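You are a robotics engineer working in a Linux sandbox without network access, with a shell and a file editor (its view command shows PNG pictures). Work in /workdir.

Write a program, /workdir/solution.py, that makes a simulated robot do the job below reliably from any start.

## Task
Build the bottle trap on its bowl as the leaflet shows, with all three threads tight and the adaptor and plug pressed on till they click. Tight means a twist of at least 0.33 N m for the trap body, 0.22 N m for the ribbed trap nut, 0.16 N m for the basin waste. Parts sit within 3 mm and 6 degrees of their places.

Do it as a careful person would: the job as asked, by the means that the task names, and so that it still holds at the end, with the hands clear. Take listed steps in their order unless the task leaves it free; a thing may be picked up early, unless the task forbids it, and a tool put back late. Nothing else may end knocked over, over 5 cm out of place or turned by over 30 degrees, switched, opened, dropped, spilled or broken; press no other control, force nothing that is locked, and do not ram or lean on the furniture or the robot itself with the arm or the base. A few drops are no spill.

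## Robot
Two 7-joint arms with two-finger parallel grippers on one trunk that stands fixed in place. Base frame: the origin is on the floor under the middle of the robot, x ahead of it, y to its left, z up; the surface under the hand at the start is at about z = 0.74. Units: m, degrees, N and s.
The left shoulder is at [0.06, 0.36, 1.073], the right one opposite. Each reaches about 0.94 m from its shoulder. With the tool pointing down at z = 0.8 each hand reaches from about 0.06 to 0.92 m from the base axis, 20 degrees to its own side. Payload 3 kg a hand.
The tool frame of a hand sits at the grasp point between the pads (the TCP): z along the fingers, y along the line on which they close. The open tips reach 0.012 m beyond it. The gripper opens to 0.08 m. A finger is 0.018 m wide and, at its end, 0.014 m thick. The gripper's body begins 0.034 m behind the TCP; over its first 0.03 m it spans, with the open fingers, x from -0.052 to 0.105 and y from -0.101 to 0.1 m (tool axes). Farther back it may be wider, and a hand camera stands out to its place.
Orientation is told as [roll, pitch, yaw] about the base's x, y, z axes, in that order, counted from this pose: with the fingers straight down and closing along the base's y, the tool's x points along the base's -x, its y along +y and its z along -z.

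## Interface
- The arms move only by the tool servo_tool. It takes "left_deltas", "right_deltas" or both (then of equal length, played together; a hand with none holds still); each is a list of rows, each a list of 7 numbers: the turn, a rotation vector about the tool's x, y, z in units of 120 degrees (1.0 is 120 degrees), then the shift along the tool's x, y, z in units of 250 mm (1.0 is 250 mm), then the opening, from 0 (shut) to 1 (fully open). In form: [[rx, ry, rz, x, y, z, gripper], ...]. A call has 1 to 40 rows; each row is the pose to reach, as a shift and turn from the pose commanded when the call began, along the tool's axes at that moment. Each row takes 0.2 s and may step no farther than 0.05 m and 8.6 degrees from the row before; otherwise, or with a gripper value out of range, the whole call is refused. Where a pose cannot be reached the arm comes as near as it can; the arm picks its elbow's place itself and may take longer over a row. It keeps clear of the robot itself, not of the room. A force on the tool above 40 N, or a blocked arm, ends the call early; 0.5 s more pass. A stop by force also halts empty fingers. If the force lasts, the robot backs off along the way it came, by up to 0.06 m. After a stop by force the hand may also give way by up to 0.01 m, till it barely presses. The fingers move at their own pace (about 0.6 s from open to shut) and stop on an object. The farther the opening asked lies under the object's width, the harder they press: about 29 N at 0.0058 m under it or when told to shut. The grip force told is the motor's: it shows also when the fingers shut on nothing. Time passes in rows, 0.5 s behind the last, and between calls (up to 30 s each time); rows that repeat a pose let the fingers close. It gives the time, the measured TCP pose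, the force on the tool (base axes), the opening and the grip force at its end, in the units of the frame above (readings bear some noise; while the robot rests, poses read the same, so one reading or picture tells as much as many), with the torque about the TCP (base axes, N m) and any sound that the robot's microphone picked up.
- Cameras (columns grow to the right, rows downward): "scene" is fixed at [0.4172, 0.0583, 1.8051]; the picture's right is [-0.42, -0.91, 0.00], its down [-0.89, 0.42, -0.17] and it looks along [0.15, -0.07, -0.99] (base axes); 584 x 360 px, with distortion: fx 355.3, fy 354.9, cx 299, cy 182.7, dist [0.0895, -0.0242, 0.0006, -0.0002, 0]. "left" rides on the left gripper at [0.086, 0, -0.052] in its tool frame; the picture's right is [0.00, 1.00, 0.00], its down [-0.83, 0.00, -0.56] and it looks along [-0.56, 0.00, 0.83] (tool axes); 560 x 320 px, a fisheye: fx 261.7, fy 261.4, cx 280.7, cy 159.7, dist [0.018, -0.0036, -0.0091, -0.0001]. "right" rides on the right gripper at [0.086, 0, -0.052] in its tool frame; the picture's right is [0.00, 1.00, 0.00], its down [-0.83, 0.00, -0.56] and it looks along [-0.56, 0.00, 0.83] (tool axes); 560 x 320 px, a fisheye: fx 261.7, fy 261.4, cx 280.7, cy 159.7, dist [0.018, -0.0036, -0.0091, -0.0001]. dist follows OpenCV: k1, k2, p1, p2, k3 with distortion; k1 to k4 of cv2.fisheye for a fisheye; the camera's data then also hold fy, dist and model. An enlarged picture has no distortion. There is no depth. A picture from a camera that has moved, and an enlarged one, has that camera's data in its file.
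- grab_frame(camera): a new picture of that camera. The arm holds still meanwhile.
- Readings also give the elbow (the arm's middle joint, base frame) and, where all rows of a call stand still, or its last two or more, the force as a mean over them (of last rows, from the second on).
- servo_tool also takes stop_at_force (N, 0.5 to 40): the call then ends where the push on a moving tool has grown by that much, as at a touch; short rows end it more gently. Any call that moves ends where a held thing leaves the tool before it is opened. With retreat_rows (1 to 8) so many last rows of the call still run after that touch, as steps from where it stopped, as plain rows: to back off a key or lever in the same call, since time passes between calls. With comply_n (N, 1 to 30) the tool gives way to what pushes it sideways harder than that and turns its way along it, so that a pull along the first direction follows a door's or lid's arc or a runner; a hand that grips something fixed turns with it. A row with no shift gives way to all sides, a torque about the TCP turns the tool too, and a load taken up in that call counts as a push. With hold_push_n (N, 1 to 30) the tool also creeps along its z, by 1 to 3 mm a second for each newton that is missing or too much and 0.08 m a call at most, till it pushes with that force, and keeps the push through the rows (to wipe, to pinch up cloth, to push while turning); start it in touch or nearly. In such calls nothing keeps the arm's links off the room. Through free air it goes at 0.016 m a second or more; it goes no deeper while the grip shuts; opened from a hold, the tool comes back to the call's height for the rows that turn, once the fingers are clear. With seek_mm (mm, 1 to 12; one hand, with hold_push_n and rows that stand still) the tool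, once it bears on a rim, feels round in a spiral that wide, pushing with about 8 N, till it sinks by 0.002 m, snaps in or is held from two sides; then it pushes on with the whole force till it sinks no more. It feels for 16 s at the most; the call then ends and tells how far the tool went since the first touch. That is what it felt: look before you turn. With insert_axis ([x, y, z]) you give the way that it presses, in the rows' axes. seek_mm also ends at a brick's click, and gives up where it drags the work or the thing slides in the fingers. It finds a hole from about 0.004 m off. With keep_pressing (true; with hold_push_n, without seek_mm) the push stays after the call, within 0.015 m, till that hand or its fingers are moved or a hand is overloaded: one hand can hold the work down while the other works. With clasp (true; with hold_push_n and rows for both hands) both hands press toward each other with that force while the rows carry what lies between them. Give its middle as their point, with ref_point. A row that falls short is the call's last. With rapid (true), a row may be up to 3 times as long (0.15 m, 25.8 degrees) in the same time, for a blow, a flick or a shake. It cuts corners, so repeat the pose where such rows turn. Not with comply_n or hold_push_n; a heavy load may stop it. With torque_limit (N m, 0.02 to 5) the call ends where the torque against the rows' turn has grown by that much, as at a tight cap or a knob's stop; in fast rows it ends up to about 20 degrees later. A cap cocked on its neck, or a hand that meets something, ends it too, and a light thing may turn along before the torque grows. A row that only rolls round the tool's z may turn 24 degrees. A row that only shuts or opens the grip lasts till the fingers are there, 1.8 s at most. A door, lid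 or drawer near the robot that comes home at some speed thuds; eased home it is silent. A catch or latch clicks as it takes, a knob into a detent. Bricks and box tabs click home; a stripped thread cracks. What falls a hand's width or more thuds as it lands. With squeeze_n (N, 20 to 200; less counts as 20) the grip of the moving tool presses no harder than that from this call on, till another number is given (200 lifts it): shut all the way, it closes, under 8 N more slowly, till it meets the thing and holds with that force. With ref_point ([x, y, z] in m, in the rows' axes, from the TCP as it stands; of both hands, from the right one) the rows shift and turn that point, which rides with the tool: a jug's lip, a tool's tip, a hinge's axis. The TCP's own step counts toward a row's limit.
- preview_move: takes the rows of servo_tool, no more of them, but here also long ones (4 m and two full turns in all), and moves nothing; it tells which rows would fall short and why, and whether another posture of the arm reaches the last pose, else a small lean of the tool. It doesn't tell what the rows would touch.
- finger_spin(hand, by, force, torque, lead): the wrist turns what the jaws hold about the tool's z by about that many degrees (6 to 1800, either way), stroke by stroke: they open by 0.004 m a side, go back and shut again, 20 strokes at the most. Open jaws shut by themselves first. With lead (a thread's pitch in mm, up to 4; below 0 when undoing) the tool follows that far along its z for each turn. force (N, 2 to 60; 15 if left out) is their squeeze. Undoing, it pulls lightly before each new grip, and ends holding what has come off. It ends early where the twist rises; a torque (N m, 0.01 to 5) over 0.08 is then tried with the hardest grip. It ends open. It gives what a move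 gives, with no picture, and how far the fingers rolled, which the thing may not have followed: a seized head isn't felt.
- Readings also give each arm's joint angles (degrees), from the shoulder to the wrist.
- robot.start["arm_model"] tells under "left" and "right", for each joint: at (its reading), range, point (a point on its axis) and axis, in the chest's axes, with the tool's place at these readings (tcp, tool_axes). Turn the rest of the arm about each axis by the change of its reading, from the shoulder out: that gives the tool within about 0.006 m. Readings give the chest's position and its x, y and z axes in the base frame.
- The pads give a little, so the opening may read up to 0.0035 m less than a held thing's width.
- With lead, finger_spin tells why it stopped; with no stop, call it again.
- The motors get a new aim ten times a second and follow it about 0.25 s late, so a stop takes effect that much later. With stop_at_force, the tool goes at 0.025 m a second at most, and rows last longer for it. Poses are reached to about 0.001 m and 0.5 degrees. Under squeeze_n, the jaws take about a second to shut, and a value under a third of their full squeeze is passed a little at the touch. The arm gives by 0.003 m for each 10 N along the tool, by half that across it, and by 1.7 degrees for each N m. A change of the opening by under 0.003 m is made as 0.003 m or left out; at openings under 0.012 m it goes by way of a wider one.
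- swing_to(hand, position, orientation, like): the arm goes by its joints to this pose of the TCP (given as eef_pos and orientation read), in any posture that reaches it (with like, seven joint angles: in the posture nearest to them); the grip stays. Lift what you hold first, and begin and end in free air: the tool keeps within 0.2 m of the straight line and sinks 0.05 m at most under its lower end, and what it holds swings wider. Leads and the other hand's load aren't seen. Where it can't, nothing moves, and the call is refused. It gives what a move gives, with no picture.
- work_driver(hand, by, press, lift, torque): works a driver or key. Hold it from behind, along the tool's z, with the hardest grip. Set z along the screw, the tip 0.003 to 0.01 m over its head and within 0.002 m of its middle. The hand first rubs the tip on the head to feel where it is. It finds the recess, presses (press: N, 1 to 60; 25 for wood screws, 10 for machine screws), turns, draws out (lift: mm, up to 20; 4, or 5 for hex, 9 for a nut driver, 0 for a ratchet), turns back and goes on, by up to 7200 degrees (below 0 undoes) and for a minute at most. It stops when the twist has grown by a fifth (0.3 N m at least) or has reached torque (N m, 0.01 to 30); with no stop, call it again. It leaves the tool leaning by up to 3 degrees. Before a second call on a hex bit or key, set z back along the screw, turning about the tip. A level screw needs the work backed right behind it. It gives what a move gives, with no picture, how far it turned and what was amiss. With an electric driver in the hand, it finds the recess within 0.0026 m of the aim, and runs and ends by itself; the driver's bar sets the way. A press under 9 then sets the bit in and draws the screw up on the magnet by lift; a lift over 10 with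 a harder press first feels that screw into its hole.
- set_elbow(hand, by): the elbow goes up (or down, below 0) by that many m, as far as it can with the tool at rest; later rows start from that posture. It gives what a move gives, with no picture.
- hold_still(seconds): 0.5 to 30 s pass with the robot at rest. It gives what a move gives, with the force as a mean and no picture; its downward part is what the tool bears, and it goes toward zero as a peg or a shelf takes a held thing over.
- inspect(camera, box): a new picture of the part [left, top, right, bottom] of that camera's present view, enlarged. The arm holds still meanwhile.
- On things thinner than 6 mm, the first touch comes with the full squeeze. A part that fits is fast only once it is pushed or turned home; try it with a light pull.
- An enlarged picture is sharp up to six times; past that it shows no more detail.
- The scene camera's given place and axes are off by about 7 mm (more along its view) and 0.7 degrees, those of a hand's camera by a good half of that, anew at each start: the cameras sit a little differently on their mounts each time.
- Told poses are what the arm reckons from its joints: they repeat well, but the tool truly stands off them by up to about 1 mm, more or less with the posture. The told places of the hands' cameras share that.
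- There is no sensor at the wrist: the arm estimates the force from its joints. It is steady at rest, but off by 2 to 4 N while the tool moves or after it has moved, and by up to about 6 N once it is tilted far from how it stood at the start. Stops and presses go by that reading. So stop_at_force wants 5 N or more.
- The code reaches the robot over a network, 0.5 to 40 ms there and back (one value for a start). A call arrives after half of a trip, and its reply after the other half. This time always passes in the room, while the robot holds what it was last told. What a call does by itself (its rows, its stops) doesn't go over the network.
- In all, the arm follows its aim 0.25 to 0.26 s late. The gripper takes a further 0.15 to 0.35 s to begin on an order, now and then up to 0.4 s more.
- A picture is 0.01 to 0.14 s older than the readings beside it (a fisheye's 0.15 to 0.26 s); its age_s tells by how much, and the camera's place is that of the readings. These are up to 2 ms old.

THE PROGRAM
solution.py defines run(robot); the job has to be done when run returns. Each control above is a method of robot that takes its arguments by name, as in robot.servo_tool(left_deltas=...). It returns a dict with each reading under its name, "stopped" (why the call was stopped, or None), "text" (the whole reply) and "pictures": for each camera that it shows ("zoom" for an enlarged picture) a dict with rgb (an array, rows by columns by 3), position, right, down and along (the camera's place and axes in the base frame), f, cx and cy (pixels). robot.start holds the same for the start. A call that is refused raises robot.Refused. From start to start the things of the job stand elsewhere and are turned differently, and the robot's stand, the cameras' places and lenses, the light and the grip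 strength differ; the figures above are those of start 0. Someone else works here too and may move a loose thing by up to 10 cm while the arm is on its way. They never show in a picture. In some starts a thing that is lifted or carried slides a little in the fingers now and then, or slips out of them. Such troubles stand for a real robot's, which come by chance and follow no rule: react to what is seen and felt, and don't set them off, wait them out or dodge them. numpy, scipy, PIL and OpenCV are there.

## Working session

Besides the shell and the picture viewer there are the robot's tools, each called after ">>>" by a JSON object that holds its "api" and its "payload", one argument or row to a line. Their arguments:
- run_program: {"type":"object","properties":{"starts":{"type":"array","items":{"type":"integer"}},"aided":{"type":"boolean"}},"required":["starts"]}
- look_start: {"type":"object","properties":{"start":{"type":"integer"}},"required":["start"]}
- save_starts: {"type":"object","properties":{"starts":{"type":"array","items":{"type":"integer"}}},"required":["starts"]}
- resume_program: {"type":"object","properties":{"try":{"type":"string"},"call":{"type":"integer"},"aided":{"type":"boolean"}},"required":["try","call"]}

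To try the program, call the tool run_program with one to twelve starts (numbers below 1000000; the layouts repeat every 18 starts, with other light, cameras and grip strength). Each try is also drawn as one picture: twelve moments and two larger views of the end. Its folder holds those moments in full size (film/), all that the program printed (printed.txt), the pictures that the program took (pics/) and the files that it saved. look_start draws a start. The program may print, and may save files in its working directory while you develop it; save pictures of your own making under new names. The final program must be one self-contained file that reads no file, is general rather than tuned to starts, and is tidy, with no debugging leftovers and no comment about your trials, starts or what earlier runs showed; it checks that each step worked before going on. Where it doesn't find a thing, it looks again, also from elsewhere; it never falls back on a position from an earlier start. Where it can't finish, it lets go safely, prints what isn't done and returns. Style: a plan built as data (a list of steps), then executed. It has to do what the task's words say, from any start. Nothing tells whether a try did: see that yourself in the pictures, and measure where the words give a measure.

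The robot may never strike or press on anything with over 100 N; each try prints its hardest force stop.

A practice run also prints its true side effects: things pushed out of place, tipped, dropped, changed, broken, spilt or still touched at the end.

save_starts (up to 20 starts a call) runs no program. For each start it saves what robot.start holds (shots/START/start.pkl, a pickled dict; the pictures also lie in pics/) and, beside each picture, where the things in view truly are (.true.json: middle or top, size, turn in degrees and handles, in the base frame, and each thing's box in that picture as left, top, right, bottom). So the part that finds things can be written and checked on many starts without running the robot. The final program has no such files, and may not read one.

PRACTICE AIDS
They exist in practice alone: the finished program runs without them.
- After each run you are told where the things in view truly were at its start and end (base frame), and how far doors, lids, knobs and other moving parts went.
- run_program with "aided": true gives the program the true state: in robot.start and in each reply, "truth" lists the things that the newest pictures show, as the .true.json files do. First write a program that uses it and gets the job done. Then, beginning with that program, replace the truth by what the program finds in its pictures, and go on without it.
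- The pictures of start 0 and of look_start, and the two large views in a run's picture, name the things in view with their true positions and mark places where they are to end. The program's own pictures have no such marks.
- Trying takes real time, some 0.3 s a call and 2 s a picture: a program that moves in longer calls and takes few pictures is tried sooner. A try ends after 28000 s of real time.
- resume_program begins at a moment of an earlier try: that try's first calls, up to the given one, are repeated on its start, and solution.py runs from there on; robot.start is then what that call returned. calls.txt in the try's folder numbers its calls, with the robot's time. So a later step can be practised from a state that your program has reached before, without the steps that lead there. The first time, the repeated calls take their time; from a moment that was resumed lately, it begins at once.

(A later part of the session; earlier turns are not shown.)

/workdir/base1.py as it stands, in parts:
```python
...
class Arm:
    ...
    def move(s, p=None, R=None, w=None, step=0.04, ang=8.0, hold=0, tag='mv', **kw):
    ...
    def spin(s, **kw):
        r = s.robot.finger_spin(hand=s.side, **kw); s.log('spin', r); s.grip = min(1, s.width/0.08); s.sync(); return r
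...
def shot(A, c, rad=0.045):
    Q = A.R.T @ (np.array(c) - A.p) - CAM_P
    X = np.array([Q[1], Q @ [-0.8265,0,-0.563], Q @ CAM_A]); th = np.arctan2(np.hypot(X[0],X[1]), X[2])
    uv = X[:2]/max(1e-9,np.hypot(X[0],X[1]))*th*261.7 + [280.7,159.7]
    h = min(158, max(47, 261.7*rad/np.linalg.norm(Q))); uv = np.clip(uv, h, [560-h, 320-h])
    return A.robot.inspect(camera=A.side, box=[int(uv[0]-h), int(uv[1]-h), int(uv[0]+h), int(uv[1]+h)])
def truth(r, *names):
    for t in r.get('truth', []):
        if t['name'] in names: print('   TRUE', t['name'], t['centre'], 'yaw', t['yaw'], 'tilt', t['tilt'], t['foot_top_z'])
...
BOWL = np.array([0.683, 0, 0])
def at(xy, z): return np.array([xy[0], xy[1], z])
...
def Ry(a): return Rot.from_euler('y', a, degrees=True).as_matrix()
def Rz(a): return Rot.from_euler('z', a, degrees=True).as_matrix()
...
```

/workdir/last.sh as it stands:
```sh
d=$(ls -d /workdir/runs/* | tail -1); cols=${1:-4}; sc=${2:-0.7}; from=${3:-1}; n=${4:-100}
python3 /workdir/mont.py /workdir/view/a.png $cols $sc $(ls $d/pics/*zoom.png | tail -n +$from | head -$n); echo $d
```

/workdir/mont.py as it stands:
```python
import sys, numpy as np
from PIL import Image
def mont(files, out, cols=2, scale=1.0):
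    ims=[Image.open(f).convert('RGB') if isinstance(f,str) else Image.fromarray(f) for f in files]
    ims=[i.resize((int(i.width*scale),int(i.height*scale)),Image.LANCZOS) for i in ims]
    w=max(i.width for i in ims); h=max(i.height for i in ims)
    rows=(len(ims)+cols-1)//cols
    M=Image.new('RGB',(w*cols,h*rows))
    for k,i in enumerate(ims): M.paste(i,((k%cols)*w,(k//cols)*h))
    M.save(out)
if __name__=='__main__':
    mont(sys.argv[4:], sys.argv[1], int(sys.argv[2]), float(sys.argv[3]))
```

>>> {"api": "run_program", "payload": {
  "starts": [0],
  "aided": true
}}

```text
start 0: the program ran to its end; ended at 25 s after 23 calls; force stops 0; side effects: none; picture: runs/016_start0/film.png
truly, at the start (base frame, m): bowl seal middle [0.573, 0.25, 0.763], turned -90.0 degrees; dip tube middle [0.592, -0.042, 0.776], turned -77.0 degrees; inlet pipe middle [0.672, 0.113, 0.796], turned -77.0 degrees; cone seal middle [0.573, -0.15, 0.763], turned -90.0 degrees; slip ring middle [0.743, 0.15, 0.763], turned -90.0 degrees; trap body middle [0.637, -0.354, 0.778], turned -26.0 degrees; ribbed trap nut middle [0.769, -0.125, 0.762], turned -84.0 degrees; waste adaptor middle [0.654, -0.247, 0.77], turned 133.0 degrees; basin waste middle [0.753, 0.272, 0.776], turned -96.0 degrees; click plug middle [0.551, 0.383, 0.769], turned 106.0 degrees; trap bowl middle [0.683, 0.0, 0.778], turned -90.0 degrees; bottle trap board middle [0.648, 0.0, 0.759], turned -90.0 degrees
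truly, at the end (base frame, m): bowl seal middle [0.683, 0.0, 0.794], turned -90.0 degrees; dip tube middle [0.592, -0.042, 0.776], turned -77.0 degrees; inlet pipe middle [0.672, 0.113, 0.796], turned -77.0 degrees; cone seal middle [0.573, -0.15, 0.763], turned -90.0 degrees; slip ring middle [0.743, 0.15, 0.763], turned -90.0 degrees; trap body middle [0.637, -0.354, 0.778], turned -26.0 degrees; ribbed trap nut middle [0.769, -0.125, 0.762], turned -84.0 degrees; waste adaptor middle [0.654, -0.247, 0.77], turned 133.0 degrees; basin waste middle [0.753, 0.272, 0.776], turned -96.0 degrees; click plug middle [0.551, 0.383, 0.769], turned 106.0 degrees; bottle trap board middle [0.648, 0.0, 0.759], turned -90.0 degrees; trap bowl middle [0.683, 0.0, 0.778], turned -90.0 degrees
truly, parts that move: bench leaf turns from 0 (shut) to 90 (open) degrees: -0 at the start, -0 to -0 on the way, -0 at the end
7701] w0.066 g0.0 F[-0.3  0.5 -0.6] 
grip l [0.573  0.2497 0.7702] w0.0547 g8.8 F[-0.8  0.6 -0.3] 
path l [0.5731 0.246  0.7726] w0.0541 g6.6 F[ 0.1  0.6 -0.3] 
mv l [0.5731 0.246  0.7726] w0.066 g0.0 F[ 0.1  0.9 -0.6] 
   TRUE bowl seal [0.573, 0.247, 0.763] yaw -90.0 tilt 9 [0.756, 0.769]
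mv l [0.5734 0.246  0.7982] w0.066 g0.0 F[-0.1  0.1 -0.2] 
mv l [0.5728 0.2717 0.7953] w0.014 g0.1 F[-1.5 -0.8  0.2] 
mv l [0.5733 0.2712 0.7785] w0.014 g0.0 F[-0.7 -0.2 -0.2] 
grip l [0.5733 0.2712 0.7783] w0.0039 g17.5 F[-0.5  0.3  0.5] 
mv l [0.573  0.2711 0.8776] w0.0039 g17.6 F[-1.1  0.3 -1.2] 
   TRUE bowl seal [0.573, 0.246, 0.866] yaw -90.0 tilt 2 [0.863, 0.869]
mv r [ 0.5001 -0.3004  1.0002] w0.08 g0.0 F[ 0.8 -0.6 -0.1] 
mv l [0.6833 0.0249 0.8799] w0.0039 g17.7 F[-0.3  0.6 -0.4] 
mv l [0.6836 0.0245 0.8262] w0.0039 g17.8 F[0.4 0.6 0.5] 
   TRUE bowl seal [0.683, 0.0, 0.814] yaw -90.0 tilt 2 [0.811, 0.817]
mv l [0.6835 0.0246 0.8167] w0.0039 g17.9 F[-0.5  0.2  0.9] stopped in row 6 (left hand): TOUCH
   TRUE bowl seal [0.683, 0.0, 0.805] yaw -90.0 tilt 2 [0.802, 0.807]
   TRUE bowl seal [0.683, 0.0, 0.805] yaw -90.0 tilt 2 [0.802, 0.807]
mv l [0.6835 0.0246 0.8166] w0.012 g0.0 F[-0.4  0.3  0.7] 
   TRUE bowl seal [0.683, 0.0, 0.794] yaw -90.0 tilt 0 [0.792, 0.796]
   TRUE bowl seal [0.683, 0.0, 0.794] yaw -90.0 tilt 0 [0.792, 0.796]
mv l [0.6832 0.0251 0.8463] w0.012 g0.1 F[-0.4  0.  -0.8] 
   TRUE bowl seal [0.683, 0.0, 0.794] yaw -90.0 tilt 0 [0.792, 0.796]
mv l [0.5495 0.2999 0.9496] w0.012 g0.1 F[-0.7 -0.7 -1.3] 
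0.17297792434692383 {'stopped': None, 'text': 'every row is in reach', 'every row is in reach': '', 'pictures': {}}
0.24280452728271484 {'stopped': None, 'text': 'every row is in reach', 'every row is in reach': '', 'pictures': {}}
{'at': [22.1, -2.82, 4.6, 131.64, 0.32, 51.19, 26.51], 'range': [[-164.0, 164.0], [-99.0, 99.0], [-164.0, 164.0], [6.0, 174.0], [-164.0, 164.0], [-33.0, 179.0], [-209.0, 119.0]], 'point': [[0.06, -0.36, 0.0], [0.06, -0.36, 0.0], [0.0456, -0.3658, 0.3156], [0.1192, -0.3288, 0.3197], [0.433, -0.1718, 0.1432], [0.433, -0.1718, 0.1432], [0.5117, -0.1325, 0.0361]], 'axis': [[0.0, 0.0, 1.0], [-0.3763, 0.9265, 0.0], [-0.0456, -0.0185, 0.9988], [-0.4493, 0.8934, -0.0039], [0.6971, 0.3478, -0.627], [-0.4462, 0.895, 0.0004], [-0.0006, 0.0002, -1.0]], 'slides': [False, False, False, False, False, False, False], 'tcp': [0.5116, -0.1325, -0.0639], 'tool_axes': [[-1.0, 0.0002, 0.0006], [0.0002, 1.0, 0.0002], [-0.0006, 0.0002, -1.0]]}
```

```bash
cd /workdir; ./last.sh 4 0.7
```

```text
/workdir/runs/016_start0
```

View /workdir/view/a.png

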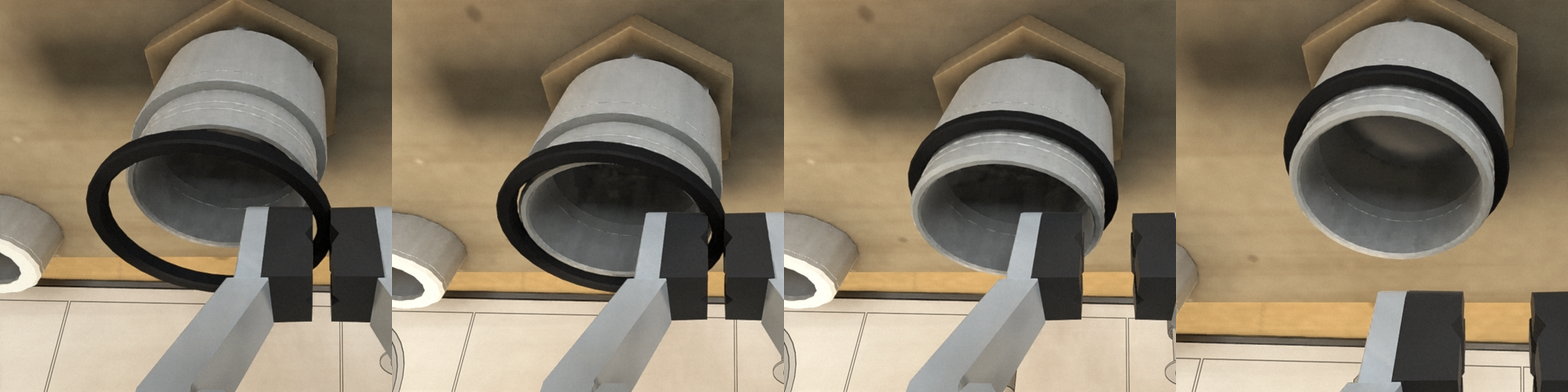

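```bash
cd /workdir
cat base1.py - > solution.py <<'EOF'
def run(robot):
    A = Arm(robot, 'left'); B = Arm(robot, 'right')
    s = [.592,-.042]
    B.move(at(s,.88), D, w=.05)
    B.move(at(s,.800))
    B.move(w=0, hold=2, squeeze_n=20)
    B.move(at(s,.88)); B.move(at(BOWL,.88)); B.move(at(BOWL,.826))
    truth(B.move(at(BOWL,.812), step=.002, stop_at_force=5), 'dip tube')
    B.move(w=.05, hold=2); truth(B.move(at(BOWL,.95)), 'dip tube')
    n = 'trap body'
    a = np.array([np.cos(np.radians(-116)), np.sin(np.radians(-116)), 0]); Z = np.array([0,0,1.])
    z = (-a-Z)/2**.5; x = (-a+Z)/2**.5; R = np.c_[x, np.cross(z,x), z]
    p = np.array([.6412,-.3144,.7803]) + a*.0735
    B.move(p+[0,0,.15], Rz(-60)@D, w=.06)
    VERB = True
    B.move(p-z*.06+[0,0,.03], R); print(B.q)
    B.move(p, R); print(B.q)
    shot(B, p-a*.035, .07)
    truth(B.move(w=0, hold=2, squeeze_n=40), n)
    truth(B.move(p+[0,0,.15]), n)
    shot(B, B.p-a*.035, .07)
    z = (a-Z)/2**.5; x = (-a-Z)/2**.5; R2 = np.c_[x, np.cross(z,x), z]
    R3 = Rz(116+20) @ R2   # pointing forward
    truth(B.move([.62,-.2,.98], Rz(60)@np.c_[-a, np.cross(-Z,-a), -Z]), n); print(B.q)
    truth(B.move([.62,-.1,.95], R3), n); print(B.q)
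    truth(B.move(at(BOWL,.92), R3), n); print(B.q)
    shot(B, at(BOWL,.85), .08)
EOF
tail -4 runs/016_start0/calls.txt
```

```text
20 22.5 s inspect
21 24.8 s servo_tool
22 24.9 s preview_move
23 24.9 s preview_move
```

>>> {"api": "resume_program", "payload": {
  "try": "016_start0",
  "call": 21,
  "aided": true
}}

```text
start 0: the program ran to its end; ended at 54 s after 20 calls; force stops 0; side effects: bt body is still touched; picture: runs/017_start0/film.png
truly, at the start (base frame, m): bowl seal middle [0.573, 0.25, 0.763], turned -90.0 degrees; dip tube middle [0.592, -0.042, 0.776], turned -77.0 degrees; inlet pipe middle [0.672, 0.113, 0.796], turned -77.0 degrees; cone seal middle [0.573, -0.15, 0.763], turned -90.0 degrees; slip ring middle [0.743, 0.15, 0.763], turned -90.0 degrees; trap body middle [0.637, -0.354, 0.778], turned -26.0 degrees; ribbed trap nut middle [0.769, -0.125, 0.762], turned -84.0 degrees; waste adaptor middle [0.654, -0.247, 0.77], turned 133.0 degrees; basin waste middle [0.753, 0.272, 0.776], turned -96.0 degrees; click plug middle [0.551, 0.383, 0.769], turned 106.0 degrees; trap bowl middle [0.683, 0.0, 0.778], turned -90.0 degrees; bottle trap board middle [0.648, 0.0, 0.759], turned -90.0 degrees
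truly, at the end (base frame, m): bowl seal middle [0.683, 0.0, 0.794], turned -90.0 degrees; dip tube middle [0.683, 0.0, 0.796], turned -77.0 degrees; inlet pipe middle [0.672, 0.113, 0.796], turned -77.0 degrees; cone seal middle [0.573, -0.15, 0.763], turned -90.0 degrees; slip ring middle [0.743, 0.15, 0.763], turned -90.0 degrees; trap body middle [0.68, 0.013, 0.883], turned 101.0 degrees; ribbed trap nut middle [0.769, -0.125, 0.762], turned -84.0 degrees; waste adaptor middle [0.654, -0.247, 0.77], turned 133.0 degrees; basin waste middle [0.753, 0.272, 0.776], turned -96.0 degrees; click plug middle [0.551, 0.383, 0.769], turned 106.0 degrees; trap bowl middle [0.683, 0.0, 0.778], turned -90.0 degrees; bottle trap board middle [0.648, 0.0, 0.759], turned -90.0 degrees; bottle trap leaflet middle [0.936, -0.086, 0.873], turned -93.0 degrees
truly, parts that move: bench leaf turns from 0 (shut) to 90 (open) degrees: -0 at the start, -0 to -0 on the way, -0 at the end
mv r [ 0.5923 -0.0416  0.8799] w0.0499 g0.1 F[ 3.   1.  -1.3] 
mv r [ 0.5923 -0.0418  0.8006] w0.0499 g0.0 F[ 1.1  0.1 -1.9] 
mv r [ 0.5922 -0.042   0.8003] w0.0313 g17.4 F[ 1.4 -0.4 -0.7] 
mv r [ 0.5919 -0.0418  0.8802] w0.0313 g17.5 F[ 1.6 -1.  -0.2] 
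mv r [0.6829 0.0002 0.881 ] w0.0313 g17.5 F[ 3.3  0.5 -3. ] 
mv r [0.683  0.0008 0.8264] w0.0313 g17.8 F[ 2.1  1.2 -0.8] 
mv r [0.683  0.0005 0.8204] w0.0313 g17.4 F[ 0.6  1.6 -0.1] stopped in row 5 (right hand): TOUCH
   TRUE dip tube [0.683, 0.0, 0.796] yaw -77.0 tilt 0 [0.772, 0.82]
mv r [0.6829 0.0004 0.8204] w0.0504 g0.2 F[ 0.6  1.3 -0.3] 
mv r [ 0.6833 -0.0003  0.9501] w0.0504 g0.0 F[ 1.7 -0.6 -0.8] 
   TRUE dip tube [0.683, 0.0, 0.796] yaw -77.0 tilt 0 [0.772, 0.82]
mv r [ 0.6085 -0.3805  0.9299] w0.0603 g0.0 F[ 0.9  0.1 -1.5] 
mv r [ 0.5907 -0.4182  0.8525] w0.0603 g0.0 F[ 1.2  0.3 -0.8] 
[-10.1  21.2  -6.  129.2  72.6  49.4  40.8]
mv r [ 0.609  -0.3804  0.78  ] w0.0603 g0.1 F[ 2.8 -1.1 -3.1] 
[ -8.5  32.6  -2.  123.5  81.3  44.7  34.3]
mv r [ 0.6091 -0.3803  0.7795] w0.0393 g28.5 F[ 1.9 -1.9 -3.1] 
   TRUE trap body [0.638, -0.353, 0.778] yaw -26.0 tilt 91 [0.742, 0.813]
mv r [ 0.6081 -0.3807  0.9306] w0.0393 g28.9 F[ 0.4 -0.5 -3. ] 
   TRUE trap body [0.637, -0.354, 0.929] yaw -26.0 tilt 91 [0.893, 0.964]
mv r [ 0.62   -0.2002  0.9797] w0.0393 g28.8 F[ 1.8  0.5 -1.7] 
   TRUE trap body [0.618, -0.172, 0.952] yaw 27.0 tilt 46 [0.901, 1.003]
[ 15.4  11.6   0.6 117.8  -0.3  50.4  72.4]
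mv r [ 0.6204 -0.0996  0.9502] w0.0393 g28.5 F[ 2.3  1.2 -3.6] 
   TRUE trap body [0.618, -0.086, 0.914] yaw 101.0 tilt 1 [0.875, 0.952]
[  -1.3   18.8   20.2  119.2 -123.     3.7  116.9]
mv r [ 0.6826 -0.0003  0.92  ] w0.0393 g28.3 F[ 1.6  1.1 -2.8] 
   TRUE trap body [0.68, 0.013, 0.883] yaw 101.0 tilt 1 [0.845, 0.922]
[   6.1   35.3   21.3  102.7 -101.    11.4   95.2]
```

```bash
cd /workdir; ./last.sh 3 0.8
```

```text
/workdir/runs/017_start0
```

View /workdir/view/a.png

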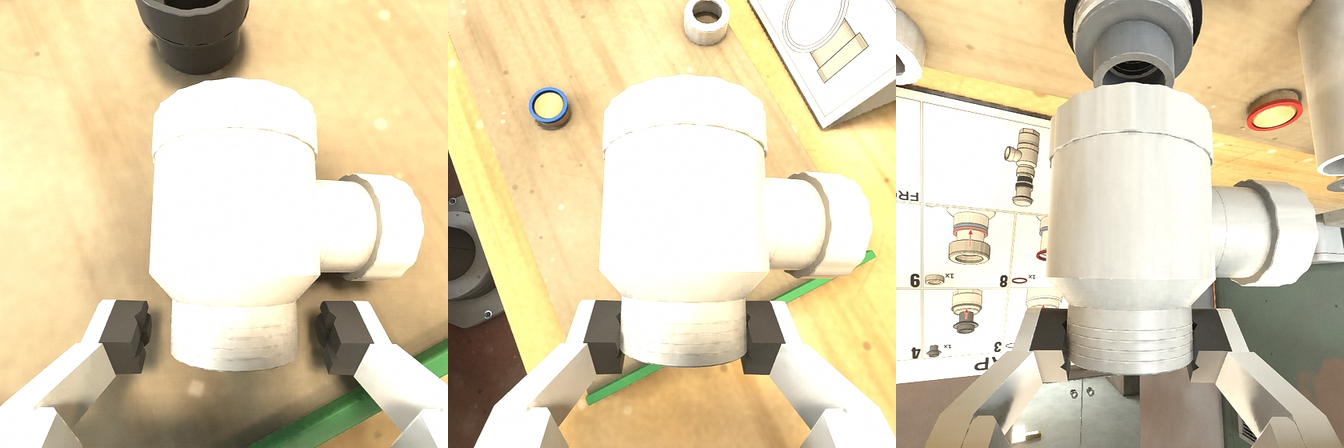

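```bash
cd /workdir; cat base1.py - > solution.py <<'EOF'
def run(robot):
    global VERB
    A = Arm(robot, 'left'); B = Arm(robot, 'right'); n = 'trap body'
    B.move(at(BOWL,.885))
    truth(B.move(at(BOWL,.86), step=.002, stop_at_force=6), n)
    shot(B, at(BOWL,.83), .06)
    truth(B.move(w=.056, hold=2), n, 'bowl seal')
    B.move(B.cp - B.cR[:,2]*.05)
    B.move(at(BOWL,.95), D)
    shot(B, at(BOWL,.83), .06)
    r = B.move(at(BOWL,.877), D); print(B.q)
    VERB = True
    truth(B.spin(by=180, force=15, torque=.45, lead=3), n, 'bowl seal'); print(B.q)
    truth(B.spin(by=1500, force=15, torque=.45, lead=3), n, 'bowl seal'); print(B.q)
    shot(B, at(BOWL,.83), .06)
EOF
tail -1 runs/017_start0/calls.txt
```

```text
41 54.3 s inspect
```

>>> {"api": "resume_program", "payload": {
  "try": "017_start0",
  "call": 41,
  "aided": true
}}

```text
start 0: the program ran to its end; ended at 146 s after 11 calls; force stops 0; side effects: none; picture: runs/018_start0/film.png
truly, at the start (base frame, m): bowl seal middle [0.573, 0.25, 0.763], turned -90.0 degrees; dip tube middle [0.592, -0.042, 0.776], turned -77.0 degrees; inlet pipe middle [0.672, 0.113, 0.796], turned -77.0 degrees; cone seal middle [0.573, -0.15, 0.763], turned -90.0 degrees; slip ring middle [0.743, 0.15, 0.763], turned -90.0 degrees; trap body middle [0.637, -0.354, 0.778], turned -26.0 degrees; ribbed trap nut middle [0.769, -0.125, 0.762], turned -84.0 degrees; waste adaptor middle [0.654, -0.247, 0.77], turned 133.0 degrees; basin waste middle [0.753, 0.272, 0.776], turned -96.0 degrees; click plug middle [0.551, 0.383, 0.769], turned 106.0 degrees; trap bowl middle [0.683, 0.0, 0.778], turned -90.0 degrees; bottle trap board middle [0.648, 0.0, 0.759], turned -90.0 degrees
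truly, at the end (base frame, m): bowl seal middle [0.683, 0.0, 0.794], turned -89.0 degrees; dip tube middle [0.683, 0.0, 0.796], turned -76.0 degrees; inlet pipe middle [0.672, 0.113, 0.796], turned -77.0 degrees; cone seal middle [0.573, -0.15, 0.763], turned -90.0 degrees; slip ring middle [0.743, 0.15, 0.763], turned -90.0 degrees; trap body middle [0.683, -0.014, 0.834], turned -88.0 degrees; ribbed trap nut middle [0.769, -0.125, 0.762], turned -84.0 degrees; waste adaptor middle [0.654, -0.247, 0.77], turned 133.0 degrees; basin waste middle [0.753, 0.272, 0.776], turned -96.0 degrees; trap bowl middle [0.683, 0.0, 0.778], turned -89.0 degrees; bottle trap board middle [0.648, 0.0, 0.759], turned -90.0 degrees; bottle trap leaflet middle [0.936, -0.086, 0.873], turned -93.0 degrees
truly, parts that move: bench leaf turns from 0 (shut) to 90 (open) degrees: -0 at the start, -0 to -0 on the way, -0 at the end
mv r [0.6832 0.0006 0.8849] w0.0393 g28.9 F[ 1.   0.  -4.4] 
mv r [0.6834 0.0003 0.8768] w0.0393 g28.7 F[ 1.8  2.  -4.2] stopped in row 8 (right hand): TOUCH
   TRUE trap body [0.681, 0.014, 0.84] yaw 101.0 tilt 1 [0.802, 0.879]
mv r [0.6835 0.0003 0.8767] w0.0564 g0.0 F[ 2.   2.2 -4.7] 
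   TRUE bowl seal [0.683, 0.0, 0.794] yaw -90.0 tilt 0 [0.792, 0.796]
   TRUE trap body [0.68, 0.014, 0.84] yaw 101.0 tilt 0 [0.802, 0.878]
mv r [ 0.6499 -0.0121  0.9114] w0.0564 g0.0 F[ 1.8  1.2 -4.1] 
mv r [0.6829 0.0011 0.9499] w0.0564 g0.0 F[1.4 0.2 0.5] 
mv r [0.6832 0.0004 0.8776] w0.0564 g0.0 F[3.  0.8 0.1] 
[  1.8  50.3  37.9  82.4 -33.7  58.8  47.1]
spin r [0.6818 0.0008 0.8758] [0.2, 0.0, -0.1] w0.0605 g0.0 F[ 3.4  0.  -0.8] T[0.04, 0.37, -0.06] t81.1 fingers rolled: 180.0 | strokes: 3
   TRUE bowl seal [0.683, 0.0, 0.794] yaw -92.0 tilt 0 [0.792, 0.796]
   TRUE trap body [0.686, -0.014, 0.839] yaw -80.0 tilt 0 [0.801, 0.877]
[21.8 43.3 10.6 84.4 -8.8 53.1 34.9]
spin r [ 0.6823 -0.0001  0.8713] [0.2, -0.2, -51.5] w0.0603 g0.1 F[ 2.  -1.  -0.5] T[0.22, 0.32, -0.05] t145.9 fingers rolled: 770.0 | strokes: 7 | stopped: the twist at the wrist rose to the torque asked for
   TRUE bowl seal [0.683, 0.0, 0.794] yaw -89.0 tilt 0 [0.792, 0.796]
   TRUE trap body [0.683, -0.014, 0.834] yaw -88.0 tilt 0 [0.796, 0.872]
[33.4 43.1 -4.2 84.8  3.4 52.  79.7]
```

```bash
cd /workdir; ./last.sh 3 0.8
```

```text
/workdir/runs/018_start0
```

View /workdir/view/a.png

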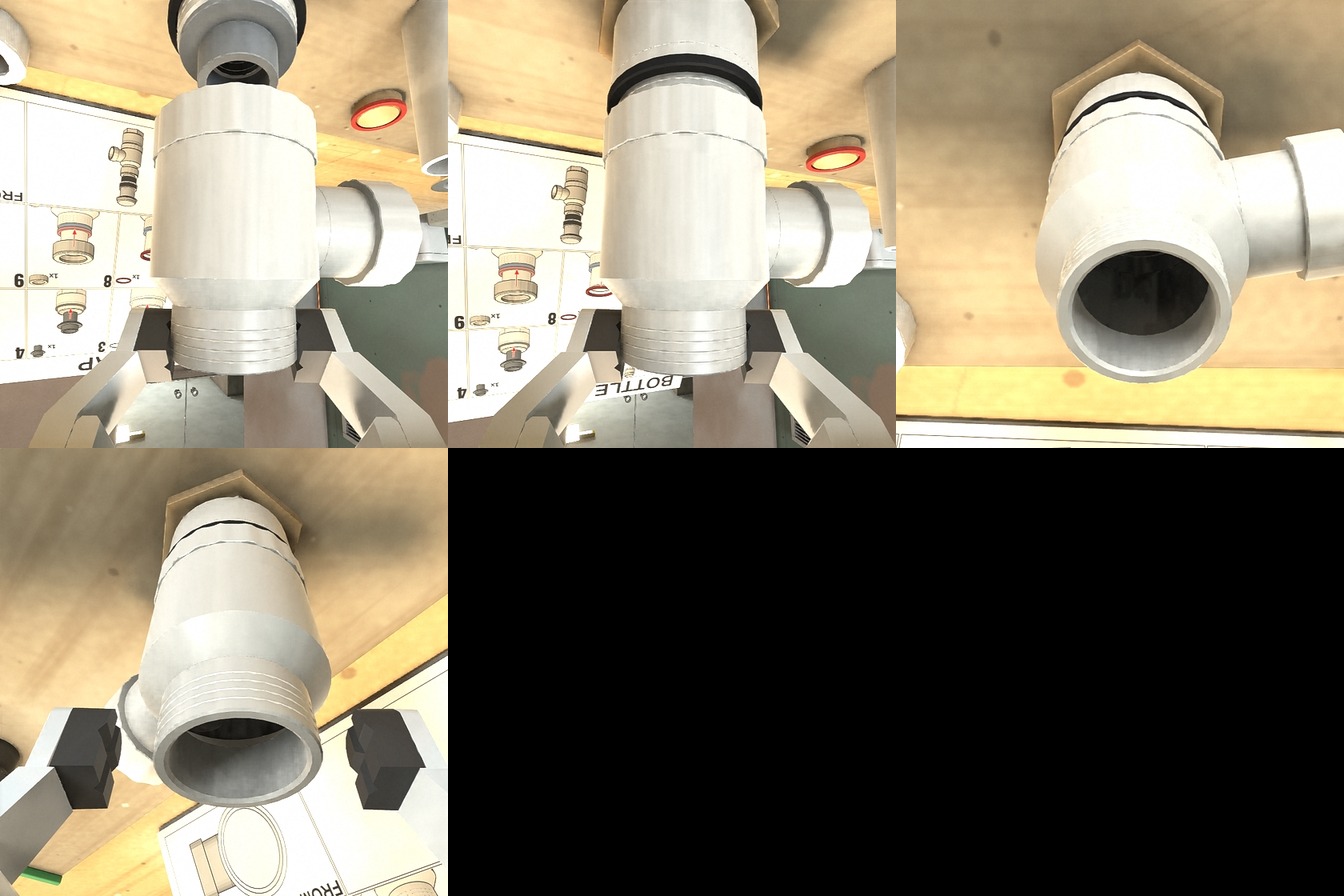

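```bash
cd /workdir
cat base1.py - > solution.py <<'EOF'
def run(robot):
    global VERB
    A = Arm(robot, 'left'); B = Arm(robot, 'right')
    B.move(at(BOWL,.95)); B.move([.55,-.3,.95], D)
    n = 'inlet pipe'; s = [.672,.113]
    A.move(at(s,.92), Rz(-90)@D, w=.05); A.move(at(s,.829)); A.move(w=0, hold=2, squeeze_n=20)
    A.move(at(s,.97)); A.move(at(BOWL,.97)); A.move(at(BOWL,.955))
    truth(A.move(at(BOWL,.885), step=.004, stop_at_force=6), n)
    truth(A.move(w=.05, hold=2), n); A.move(at(BOWL,.96)); shot(A, at(BOWL,.88), .05); A.move([.55,.3,.95], D)
    n = 'cone seal'; s = np.array([.573,-.15]); g = s - [0,.0166]
    B.move(at(g,.87), D, w=.014); B.move(at(g,.782)); B.move(at(g,.770), step=.002, stop_at_force=5)
    B.move(w=0, hold=2, squeeze_n=20); truth(B.move(at(g,.95)), n)
    g = BOWL[:2] - [0,.0166]
    B.move(at(g,.95)); B.move(at(g,.93)); shot(B, at(BOWL,.91), .04)
    truth(B.move(at(g,.912), step=.002, stop_at_force=5), n); shot(B, at(BOWL,.9), .04)
    truth(B.move(w=.012, hold=3), n); B.move(at(g,.95)); truth(shot(B, at(BOWL,.89), .04), n)
    B.move([.55,-.3,.95], D)
    n = 'slip ring'; s = [.743,.15]
    A.move(at(s,.87), D, w=.052); A.move(at(s,.769)); A.move(w=0, hold=2, squeeze_n=20)
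    A.move(at(s,.95)); A.move(at(BOWL,.95)); A.move(at(BOWL,.92))
    truth(A.move(at(BOWL,.875), step=.003, stop_at_force=5), n, 'cone seal'); shot(A, at(BOWL,.88), .04)
    truth(A.move(w=.052, hold=2), n, 'cone seal'); A.move(at(BOWL,.95)); shot(A, at(BOWL,.88), .04); A.move([.55,.3,.95], D)
    n = 'ribbed trap nut'; s = [.769,-.125]
    B.move(at(s,.87), D, w=.066); B.move(at(s,.772)); B.move(w=0, hold=2, squeeze_n=20)
    B.move(at(s,.96)); B.move(at(BOWL,.96)); B.move(at(BOWL,.935))
    truth(B.move(at(BOWL,.88), step=.003, stop_at_force=6), n, 'slip ring', 'cone seal'); shot(B, at(BOWL,.88), .04)
    VERB = True
    truth(B.spin(by=1500, force=15, torque=.30, lead=2.5), n, 'slip ring', 'cone seal', 'inlet pipe', 'trap body')
    B.move(at(BOWL,.95)); shot(B, at(BOWL,.88), .04)
EOF
tail -1 runs/018_start0/calls.txt
```

```text
52 145.9 s inspect
```

>>> {"api": "resume_program", "payload": {
  "try": "018_start0",
  "call": 52,
  "aided": true
}}

```text
start 0: the program ran to its end; ended at 293 s after 50 calls; force stops 0; side effects: none; picture: runs/019_start0/film.png
truly, at the start (base frame, m): bowl seal middle [0.573, 0.25, 0.763], turned -90.0 degrees; dip tube middle [0.592, -0.042, 0.776], turned -77.0 degrees; inlet pipe middle [0.672, 0.113, 0.796], turned -77.0 degrees; cone seal middle [0.573, -0.15, 0.763], turned -90.0 degrees; slip ring middle [0.743, 0.15, 0.763], turned -90.0 degrees; trap body middle [0.637, -0.354, 0.778], turned -26.0 degrees; ribbed trap nut middle [0.769, -0.125, 0.762], turned -84.0 degrees; waste adaptor middle [0.654, -0.247, 0.77], turned 133.0 degrees; basin waste middle [0.753, 0.272, 0.776], turned -96.0 degrees; click plug middle [0.551, 0.383, 0.769], turned 106.0 degrees; trap bowl middle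 [0.683, 0.0, 0.778], turned -90.0 degrees; bottle trap board middle [0.648, 0.0, 0.759], turned -90.0 degrees
truly, at the end (base frame, m): bowl seal middle [0.683, 0.0, 0.794], turned -90.0 degrees; dip tube middle [0.683, 0.0, 0.796], turned -76.0 degrees; inlet pipe middle [0.683, 0.0, 0.864], turned -77.0 degrees; cone seal middle [0.683, 0.0, 0.874], turned -100.0 degrees; slip ring middle [0.683, 0.0, 0.878], turned -92.0 degrees; trap body middle [0.683, -0.014, 0.834], turned -88.0 degrees; ribbed trap nut middle [0.683, 0.0, 0.873], turned 86.0 degrees; waste adaptor middle [0.654, -0.247, 0.77], turned 133.0 degrees; basin waste middle [0.753, 0.272, 0.776], turned -96.0 degrees; click plug middle [0.551, 0.383, 0.769], turned 106.0 degrees; trap bowl middle [0.683, 0.0, 0.778], turned -89.0 degrees; bottle trap board middle [0.648, 0.0, 0.759], turned -90.0 degrees; bottle trap leaflet middle [0.936, -0.086, 0.873], turned -93.0 degrees
truly, parts that move: bench leaf turns from 0 (shut) to 90 (open) degrees: -0 at the start, -0 to -0 on the way, -0 at the end
.0 tilt 0 [0.872, 0.877]
mv r [ 0.6825 -0.0166  0.9497] w0.0115 g0.0 F[1.3 0.5 0.2] 
   TRUE cone seal [0.683, 0.0, 0.874] yaw -98.0 tilt 0 [0.872, 0.877]
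mv r [ 0.5494 -0.3008  0.9494] w0.0115 g0.0 F[ 2.  -0.2 -1.7] 
mv l [0.742  0.1487 0.8704] w0.0529 g0.2 F[-1.4 -0.2  0.6] 
mv l [0.7426 0.1487 0.7694] w0.0529 g0.0 F[-0.7 -0.1 -0.5] 
mv l [0.7426 0.1489 0.7695] w0.0389 g18.5 F[-0.8  0.  -0.3] 
mv l [0.7418 0.1495 0.9499] w0.0389 g18.4 F[-0.1 -0.5 -1.6] 
mv l [0.6821 0.0002 0.95  ] w0.0389 g18.7 F[ 0.4  1.1 -1.3] 
mv l [ 0.6822 -0.0008  0.9211] w0.0389 g18.6 F[-0.3 -0.5  0. ] 
mv l [ 0.6823 -0.0009  0.8891] w0.0389 g19.0 F[-1.8 -0.6  0. ] stopped in row 14 (left hand): TOUCH
   TRUE cone seal [0.683, -0.001, 0.874] yaw -98.0 tilt 0 [0.872, 0.877]
   TRUE slip ring [0.683, -0.001, 0.883] yaw -90.0 tilt 1 [0.881, 0.885]
mv l [ 0.6823 -0.001   0.8891] w0.052 g0.0 F[-1.8 -0.7 -0.4] 
   TRUE cone seal [0.683, 0.0, 0.874] yaw -98.0 tilt 0 [0.872, 0.877]
   TRUE slip ring [0.683, 0.0, 0.878] yaw -90.0 tilt 0 [0.877, 0.88]
mv l [ 0.6815 -0.0004  0.9496] w0.052 g0.0 F[-0.1 -0.8 -1.1] 
mv l [0.5496 0.2998 0.9492] w0.052 g0.0 F[ 0.5 -1.  -0.2] 
mv r [ 0.7685 -0.1243  0.8701] w0.0658 g0.0 F[ 2.2 -0.7 -1.3] 
mv r [ 0.7682 -0.1245  0.7716] w0.0658 g0.1 F[2.5 0.5 0.7] 
mv r [ 0.7681 -0.1246  0.7713] w0.0483 g19.3 F[2.7 1.4 0.3] 
mv r [ 0.7679 -0.1245  0.959 ] w0.0483 g19.5 F[ 2.4 -0.6 -1.6] 
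mv r [0.6818 0.0001 0.9597] w0.0483 g19.8 F[ 0.9 -0.5  0.7] 
mv r [0.6818 0.0006 0.935 ] w0.0483 g19.9 F[ 3.1 -0.8 -1.6] 
mv r [0.682  0.0003 0.8886] w0.0483 g20.0 F[ 2.3 -0.2  0.5] stopped in row 18 (right hand): TOUCH
   TRUE cone seal [0.683, 0.0, 0.874] yaw -98.0 tilt 0 [0.872, 0.877]
   TRUE slip ring [0.683, 0.0, 0.878] yaw -90.0 tilt 0 [0.876, 0.88]
   TRUE ribbed trap nut [0.683, 0.0, 0.879] yaw -84.0 tilt 0 [0.869, 0.889]
spin r [0.6816 0.0003 0.8828] [0.1, 0.0, 38.6] w0.0729 g0.1 F[0.9 1.  0.6] T[0.02, 0.29, -0.15] t291.7 fingers rolled: 913.0 | strokes: 7 | stopped: the twist at the wrist rose to the torque asked for
   TRUE inlet pipe [0.683, 0.0, 0.864] yaw -77.0 tilt 0 [0.82, 0.908]
   TRUE cone seal [0.683, 0.0, 0.874] yaw -100.0 tilt 0 [0.871, 0.877]
   TRUE slip ring [0.683, 0.0, 0.878] yaw -92.0 tilt 0 [0.876, 0.88]
   TRUE trap body [0.683, -0.014, 0.834] yaw -88.0 tilt 0 [0.796, 0.872]
   TRUE ribbed trap nut [0.683, 0.0, 0.873] yaw 86.0 tilt 0 [0.863, 0.883]
mv r [0.6833 0.     0.9493] [0.1, 0.0, 38.6] w0.0729 g0.1 F[ 1.3  1.3 -2.6] T[-0.09, 0.08, -0.1] t292.6
```

```bash
cd /workdir; ./last.sh 4 0.65 4
```

```text
/workdir/runs/019_start0
```

View /workdir/view/a.png

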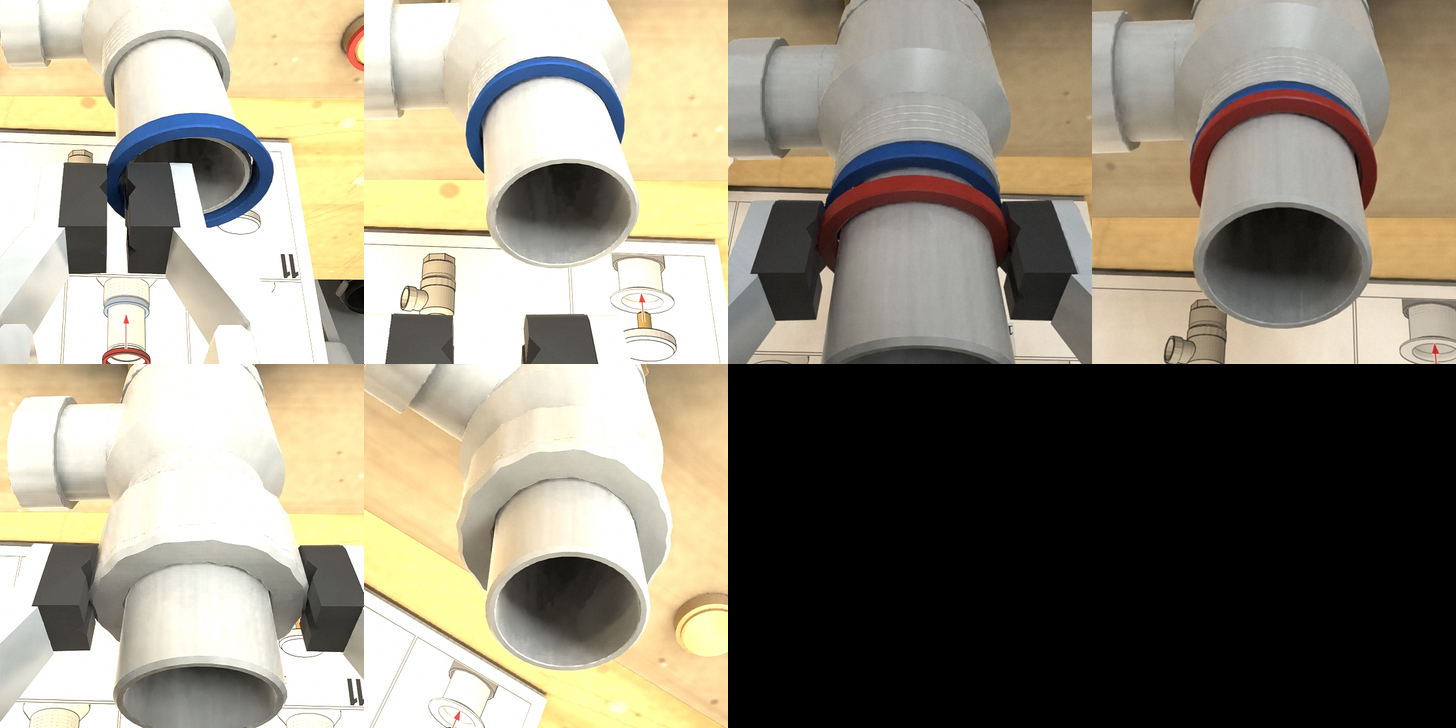

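```bash
cd /workdir
grep -A14 -m1 "" runs/019_start0/printed.txt | head -0; grep -E "TOUCH" -A1 runs/019_start0/printed.txt | head -6
cat base1.py - > solution.py <<'EOF'
def run(robot):
    global VERB
    A = Arm(robot, 'left'); B = Arm(robot, 'right'); t0 = time.time()
    n = 'waste adaptor'; s = [.654,-.247]
    B.move(at(s,.97), D, w=.066); B.move(at(s,.784)); B.move(w=0, hold=2, squeeze_n=60)
    B.move(at(s,.97)); B.move(at(BOWL,.97)); B.move(at(BOWL,.947))
    truth(B.move(at(BOWL,.92), step=.002, stop_at_force=6), n)
    VERB = True
    truth(B.move(hold=14, hold_push_n=15), n)
    truth(B.move(hold=14, hold_push_n=30), n)
    B.move(B.cp, w=.066, hold=2); truth(B.move(at(BOWL,.99)), n); shot(B, at(BOWL,.91), .04); VERB = False
    B.move([.55,-.3,1.0], D); print(time.time()-t0)
    n = 'basin waste'; s = [.753,.272]
    A.move(at(s,.9), D, w=.075); A.move(at(s,.801)); A.move(w=0, hold=2, squeeze_n=25)
    A.move(at(s,1.01)); A.move(at(BOWL,1.01)); A.move(at(BOWL,.982))
    truth(A.move(at(BOWL,.95), step=.002, stop_at_force=6), n); shot(A, at(BOWL,.94), .04)
    VERB = True; print(time.time()-t0)
    truth(A.spin(by=1500, force=15, torque=.22, lead=2.5), n, 'waste adaptor', 'inlet pipe', 'ribbed trap nut', 'trap body'); print(time.time()-t0)
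    A.move(at(BOWL,1.03)); shot(A, at(BOWL,.95), .04); VERB = False
    n = 'click plug'; s = [.551,.383]
    A.move(at(s,1.03), D, w=.07); A.move(at(s,.788)); A.move(w=0, hold=2, squeeze_n=40)
    A.move(at(s,1.03)); A.move(at(BOWL,1.03)); A.move(at(BOWL,1.005))
    truth(A.move(at(BOWL,.96), step=.002, stop_at_force=6), n); shot(A, at(BOWL,.96), .04); VERB = True
    truth(A.move(hold=14, hold_push_n=15), n)
    truth(A.move(hold=14, hold_push_n=30), n)
    A.move(w=.07, hold=2); truth(A.move(at(BOWL,1.03)), n, 'basin waste'); shot(A, at(BOWL,.96), .04)
    A.move([.58,0,.95], Ry(-45)@D);  shot(A, at(BOWL,.9), .1); print(time.time()-t0)
EOF
tail -1 runs/019_start0/calls.txt
```

```text
mv l [ 0.6833 -0.0001  0.8962] w0.0308 g17.5 F[-0.2  0.   0. ] stopped in row 17 (left hand): TOUCH
   TRUE inlet pipe [0.683, 0.0, 0.864] yaw -76.0 tilt 0 [0.82, 0.908]
--
mv r [ 0.5723 -0.1662  0.776 ] w0.014 g0.0 F[ 1.9 -0.4  0.5] stopped in row 6 (right hand): TOUCH
mv r [ 0.5723 -0.1659  0.7762] w0.0046 g18.3 F[1.1 0.5 0.1] 
--
102 292.6 s inspect
```

>>> {"api": "resume_program", "payload": {
  "try": "019_start0",
  "call": 102,
  "aided": true
}}

```text
start 0: the program ran to its end; ended at 411 s after 39 calls; force stops 2, the hardest at 56 N; side effects: none; picture: runs/020_start0/film.png
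truly, at the start (base frame, m): bowl seal middle [0.573, 0.25, 0.763], turned -90.0 degrees; dip tube middle [0.592, -0.042, 0.776], turned -77.0 degrees; inlet pipe middle [0.672, 0.113, 0.796], turned -77.0 degrees; cone seal middle [0.573, -0.15, 0.763], turned -90.0 degrees; slip ring middle [0.743, 0.15, 0.763], turned -90.0 degrees; trap body middle [0.637, -0.354, 0.778], turned -26.0 degrees; ribbed trap nut middle [0.769, -0.125, 0.762], turned -84.0 degrees; waste adaptor middle [0.654, -0.247, 0.77], turned 133.0 degrees; basin waste middle [0.753, 0.272, 0.776], turned -96.0 degrees; click plug middle [0.551, 0.383, 0.769], turned 106.0 degrees; trap bowl middle [0.683, 0.0, 0.778], turned -90.0 degrees; bottle trap board middle [0.648, 0.0, 0.759], turned -90.0 degrees
truly, at the end (base frame, m): bowl seal middle [0.683, 0.0, 0.794], turned -90.0 degrees; inlet pipe middle [0.683, 0.0, 0.864], turned -132.0 degrees; cone seal middle [0.683, 0.0, 0.874], turned -101.0 degrees; slip ring middle [0.683, 0.0, 0.878], turned -93.0 degrees; trap body middle [0.683, -0.014, 0.834], turned -89.0 degrees; ribbed trap nut middle [0.683, 0.0, 0.873], turned 85.0 degrees; waste adaptor middle [0.682, 0.0, 0.909], turned 78.0 degrees; basin waste middle [0.68, -0.002, 0.944], turned -153.0 degrees; click plug middle [0.551, 0.383, 0.769], turned 106.0 degrees; trap bowl middle [0.683, 0.0, 0.778], turned -90.0 degrees; bottle trap board middle [0.648, 0.0, 0.759], turned -90.0 degrees; bottle trap leaflet middle [0.936, -0.086, 0.873], turned -93.0 degrees
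truly, parts that move: bench leaf turns from 0 (shut) to 90 (open) degrees: -0 at the start, -0 to -0 on the way, -0 at the end
r the stop); the commanded pose is now the measured one
mv l [0.651  0.0931 0.9094] w0.0 g22.5 F[-0.3  0.   1.2] stops so far: 1, the hardest at 56 N
mv l [0.651  0.0931 0.9094] w0.0 g23.1 F[-0.3  0.   1.2]  row 1 (row 1: joint 7 at its end (1 is at the shoulder); short by 0.037 m and 0.0 degrees) | stops so far: 1, the hardest at 56 N
mv l [0.6643 0.0582 0.9106] w0.0 g22.3 F[-1.3 -0.3  6.6]  row 2 (row 2: joint 7 at its end (1 is at the shoulder); short by 0.036 m and 0.0 degrees) | stops so far: 1, the hardest at 56 N
mv l [0.6632 0.0554 0.903 ] w0.0 g22.7 F[-5.6 -2.3 33.2] stops so far: 1, the hardest at 56 N
mv l [0.6642 0.0552 0.8994] w0.0064 g0.1 F[-0.5  0.6  0.7]  the force on the tool passed its limit at 40 N (the readings are from after the stop); the commanded pose is now the measured one
   TRUE click plug [0.551, 0.383, 0.769] yaw 106.0 tilt 0 [0.752, 0.786]
mv l [0.6649 0.0545 0.9002] [-3.3, 10.2, 87.2] w0.0 g0.0 F[ 0.4 -0.4 -0.6] T[0.14, 0.06, 0.07] t407.0 left hand out of reach, approached as far as the arm can: row 1 (row 1: joint 7 at its end (1 is at the shoulder); short by 0.0 m and 0.0 degrees) | stops so far: 2, the hardest at 56 N
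   TRUE click plug [0.551, 0.383, 0.769] yaw 106.0 tilt 0 [0.752, 0.786]
mv l [0.6648 0.0544 0.9003] [-3.3, 10.2, 87.2] w0.0 g0.0 F[ 0.2 -0.5 -0.5] T[0.14, 0.06, 0.07] t407.7 left hand out of reach, approached as far as the arm can: row 1 (row 1: joint 7 at its end (1 is at the shoulder); short by 0.0 m and 0.0 degrees) | stops so far: 2, the hardest at 56 N
   TRUE click plug [0.551, 0.383, 0.769] yaw 106.0 tilt 0 [0.752, 0.786]
mv l [0.6648 0.0544 0.9003] [-3.3, 10.2, 87.2] w0.0702 g0.1 F[ 0.2 -0.4 -0.5] T[0.13, 0.06, 0.07] t409.6 stops so far: 2, the hardest at 56 N
mv l [0.6657 0.0453 0.9217] [-3.3, 10.3, 87.7] w0.0702 g0.0 F[-0.2 -0.1 -0.9] T[0.04, -0.04, -0.1] t410.3 left hand out of reach, approached as far as the arm can: row 1 (row 1: joint 7 at its end (1 is at the shoulder); short by 0.012 m and 1.0 degrees) | stops so far: 2, the hardest at 56 N
   TRUE basin waste [0.68, -0.002, 0.944] yaw -153.0 tilt 4 [0.917, 0.97]
   TRUE click plug [0.551, 0.383, 0.769] yaw 106.0 tilt 0 [0.752, 0.786]
mv l [0.6657 0.0454 0.9217] [-3.3, 10.2, 87.7] w0.0702 g0.1 F[-0.4  0.3 -1.2] T[-0.09, -0.1, -0.04] t411.1 left hand out of reach, approached as far as the arm can: row 1 (row 1: joint 7 at its end (1 is at the shoulder); short by 0.01 m and 8.0 degrees) | stops so far: 2, the hardest at 56 N
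369.6052794456482
```

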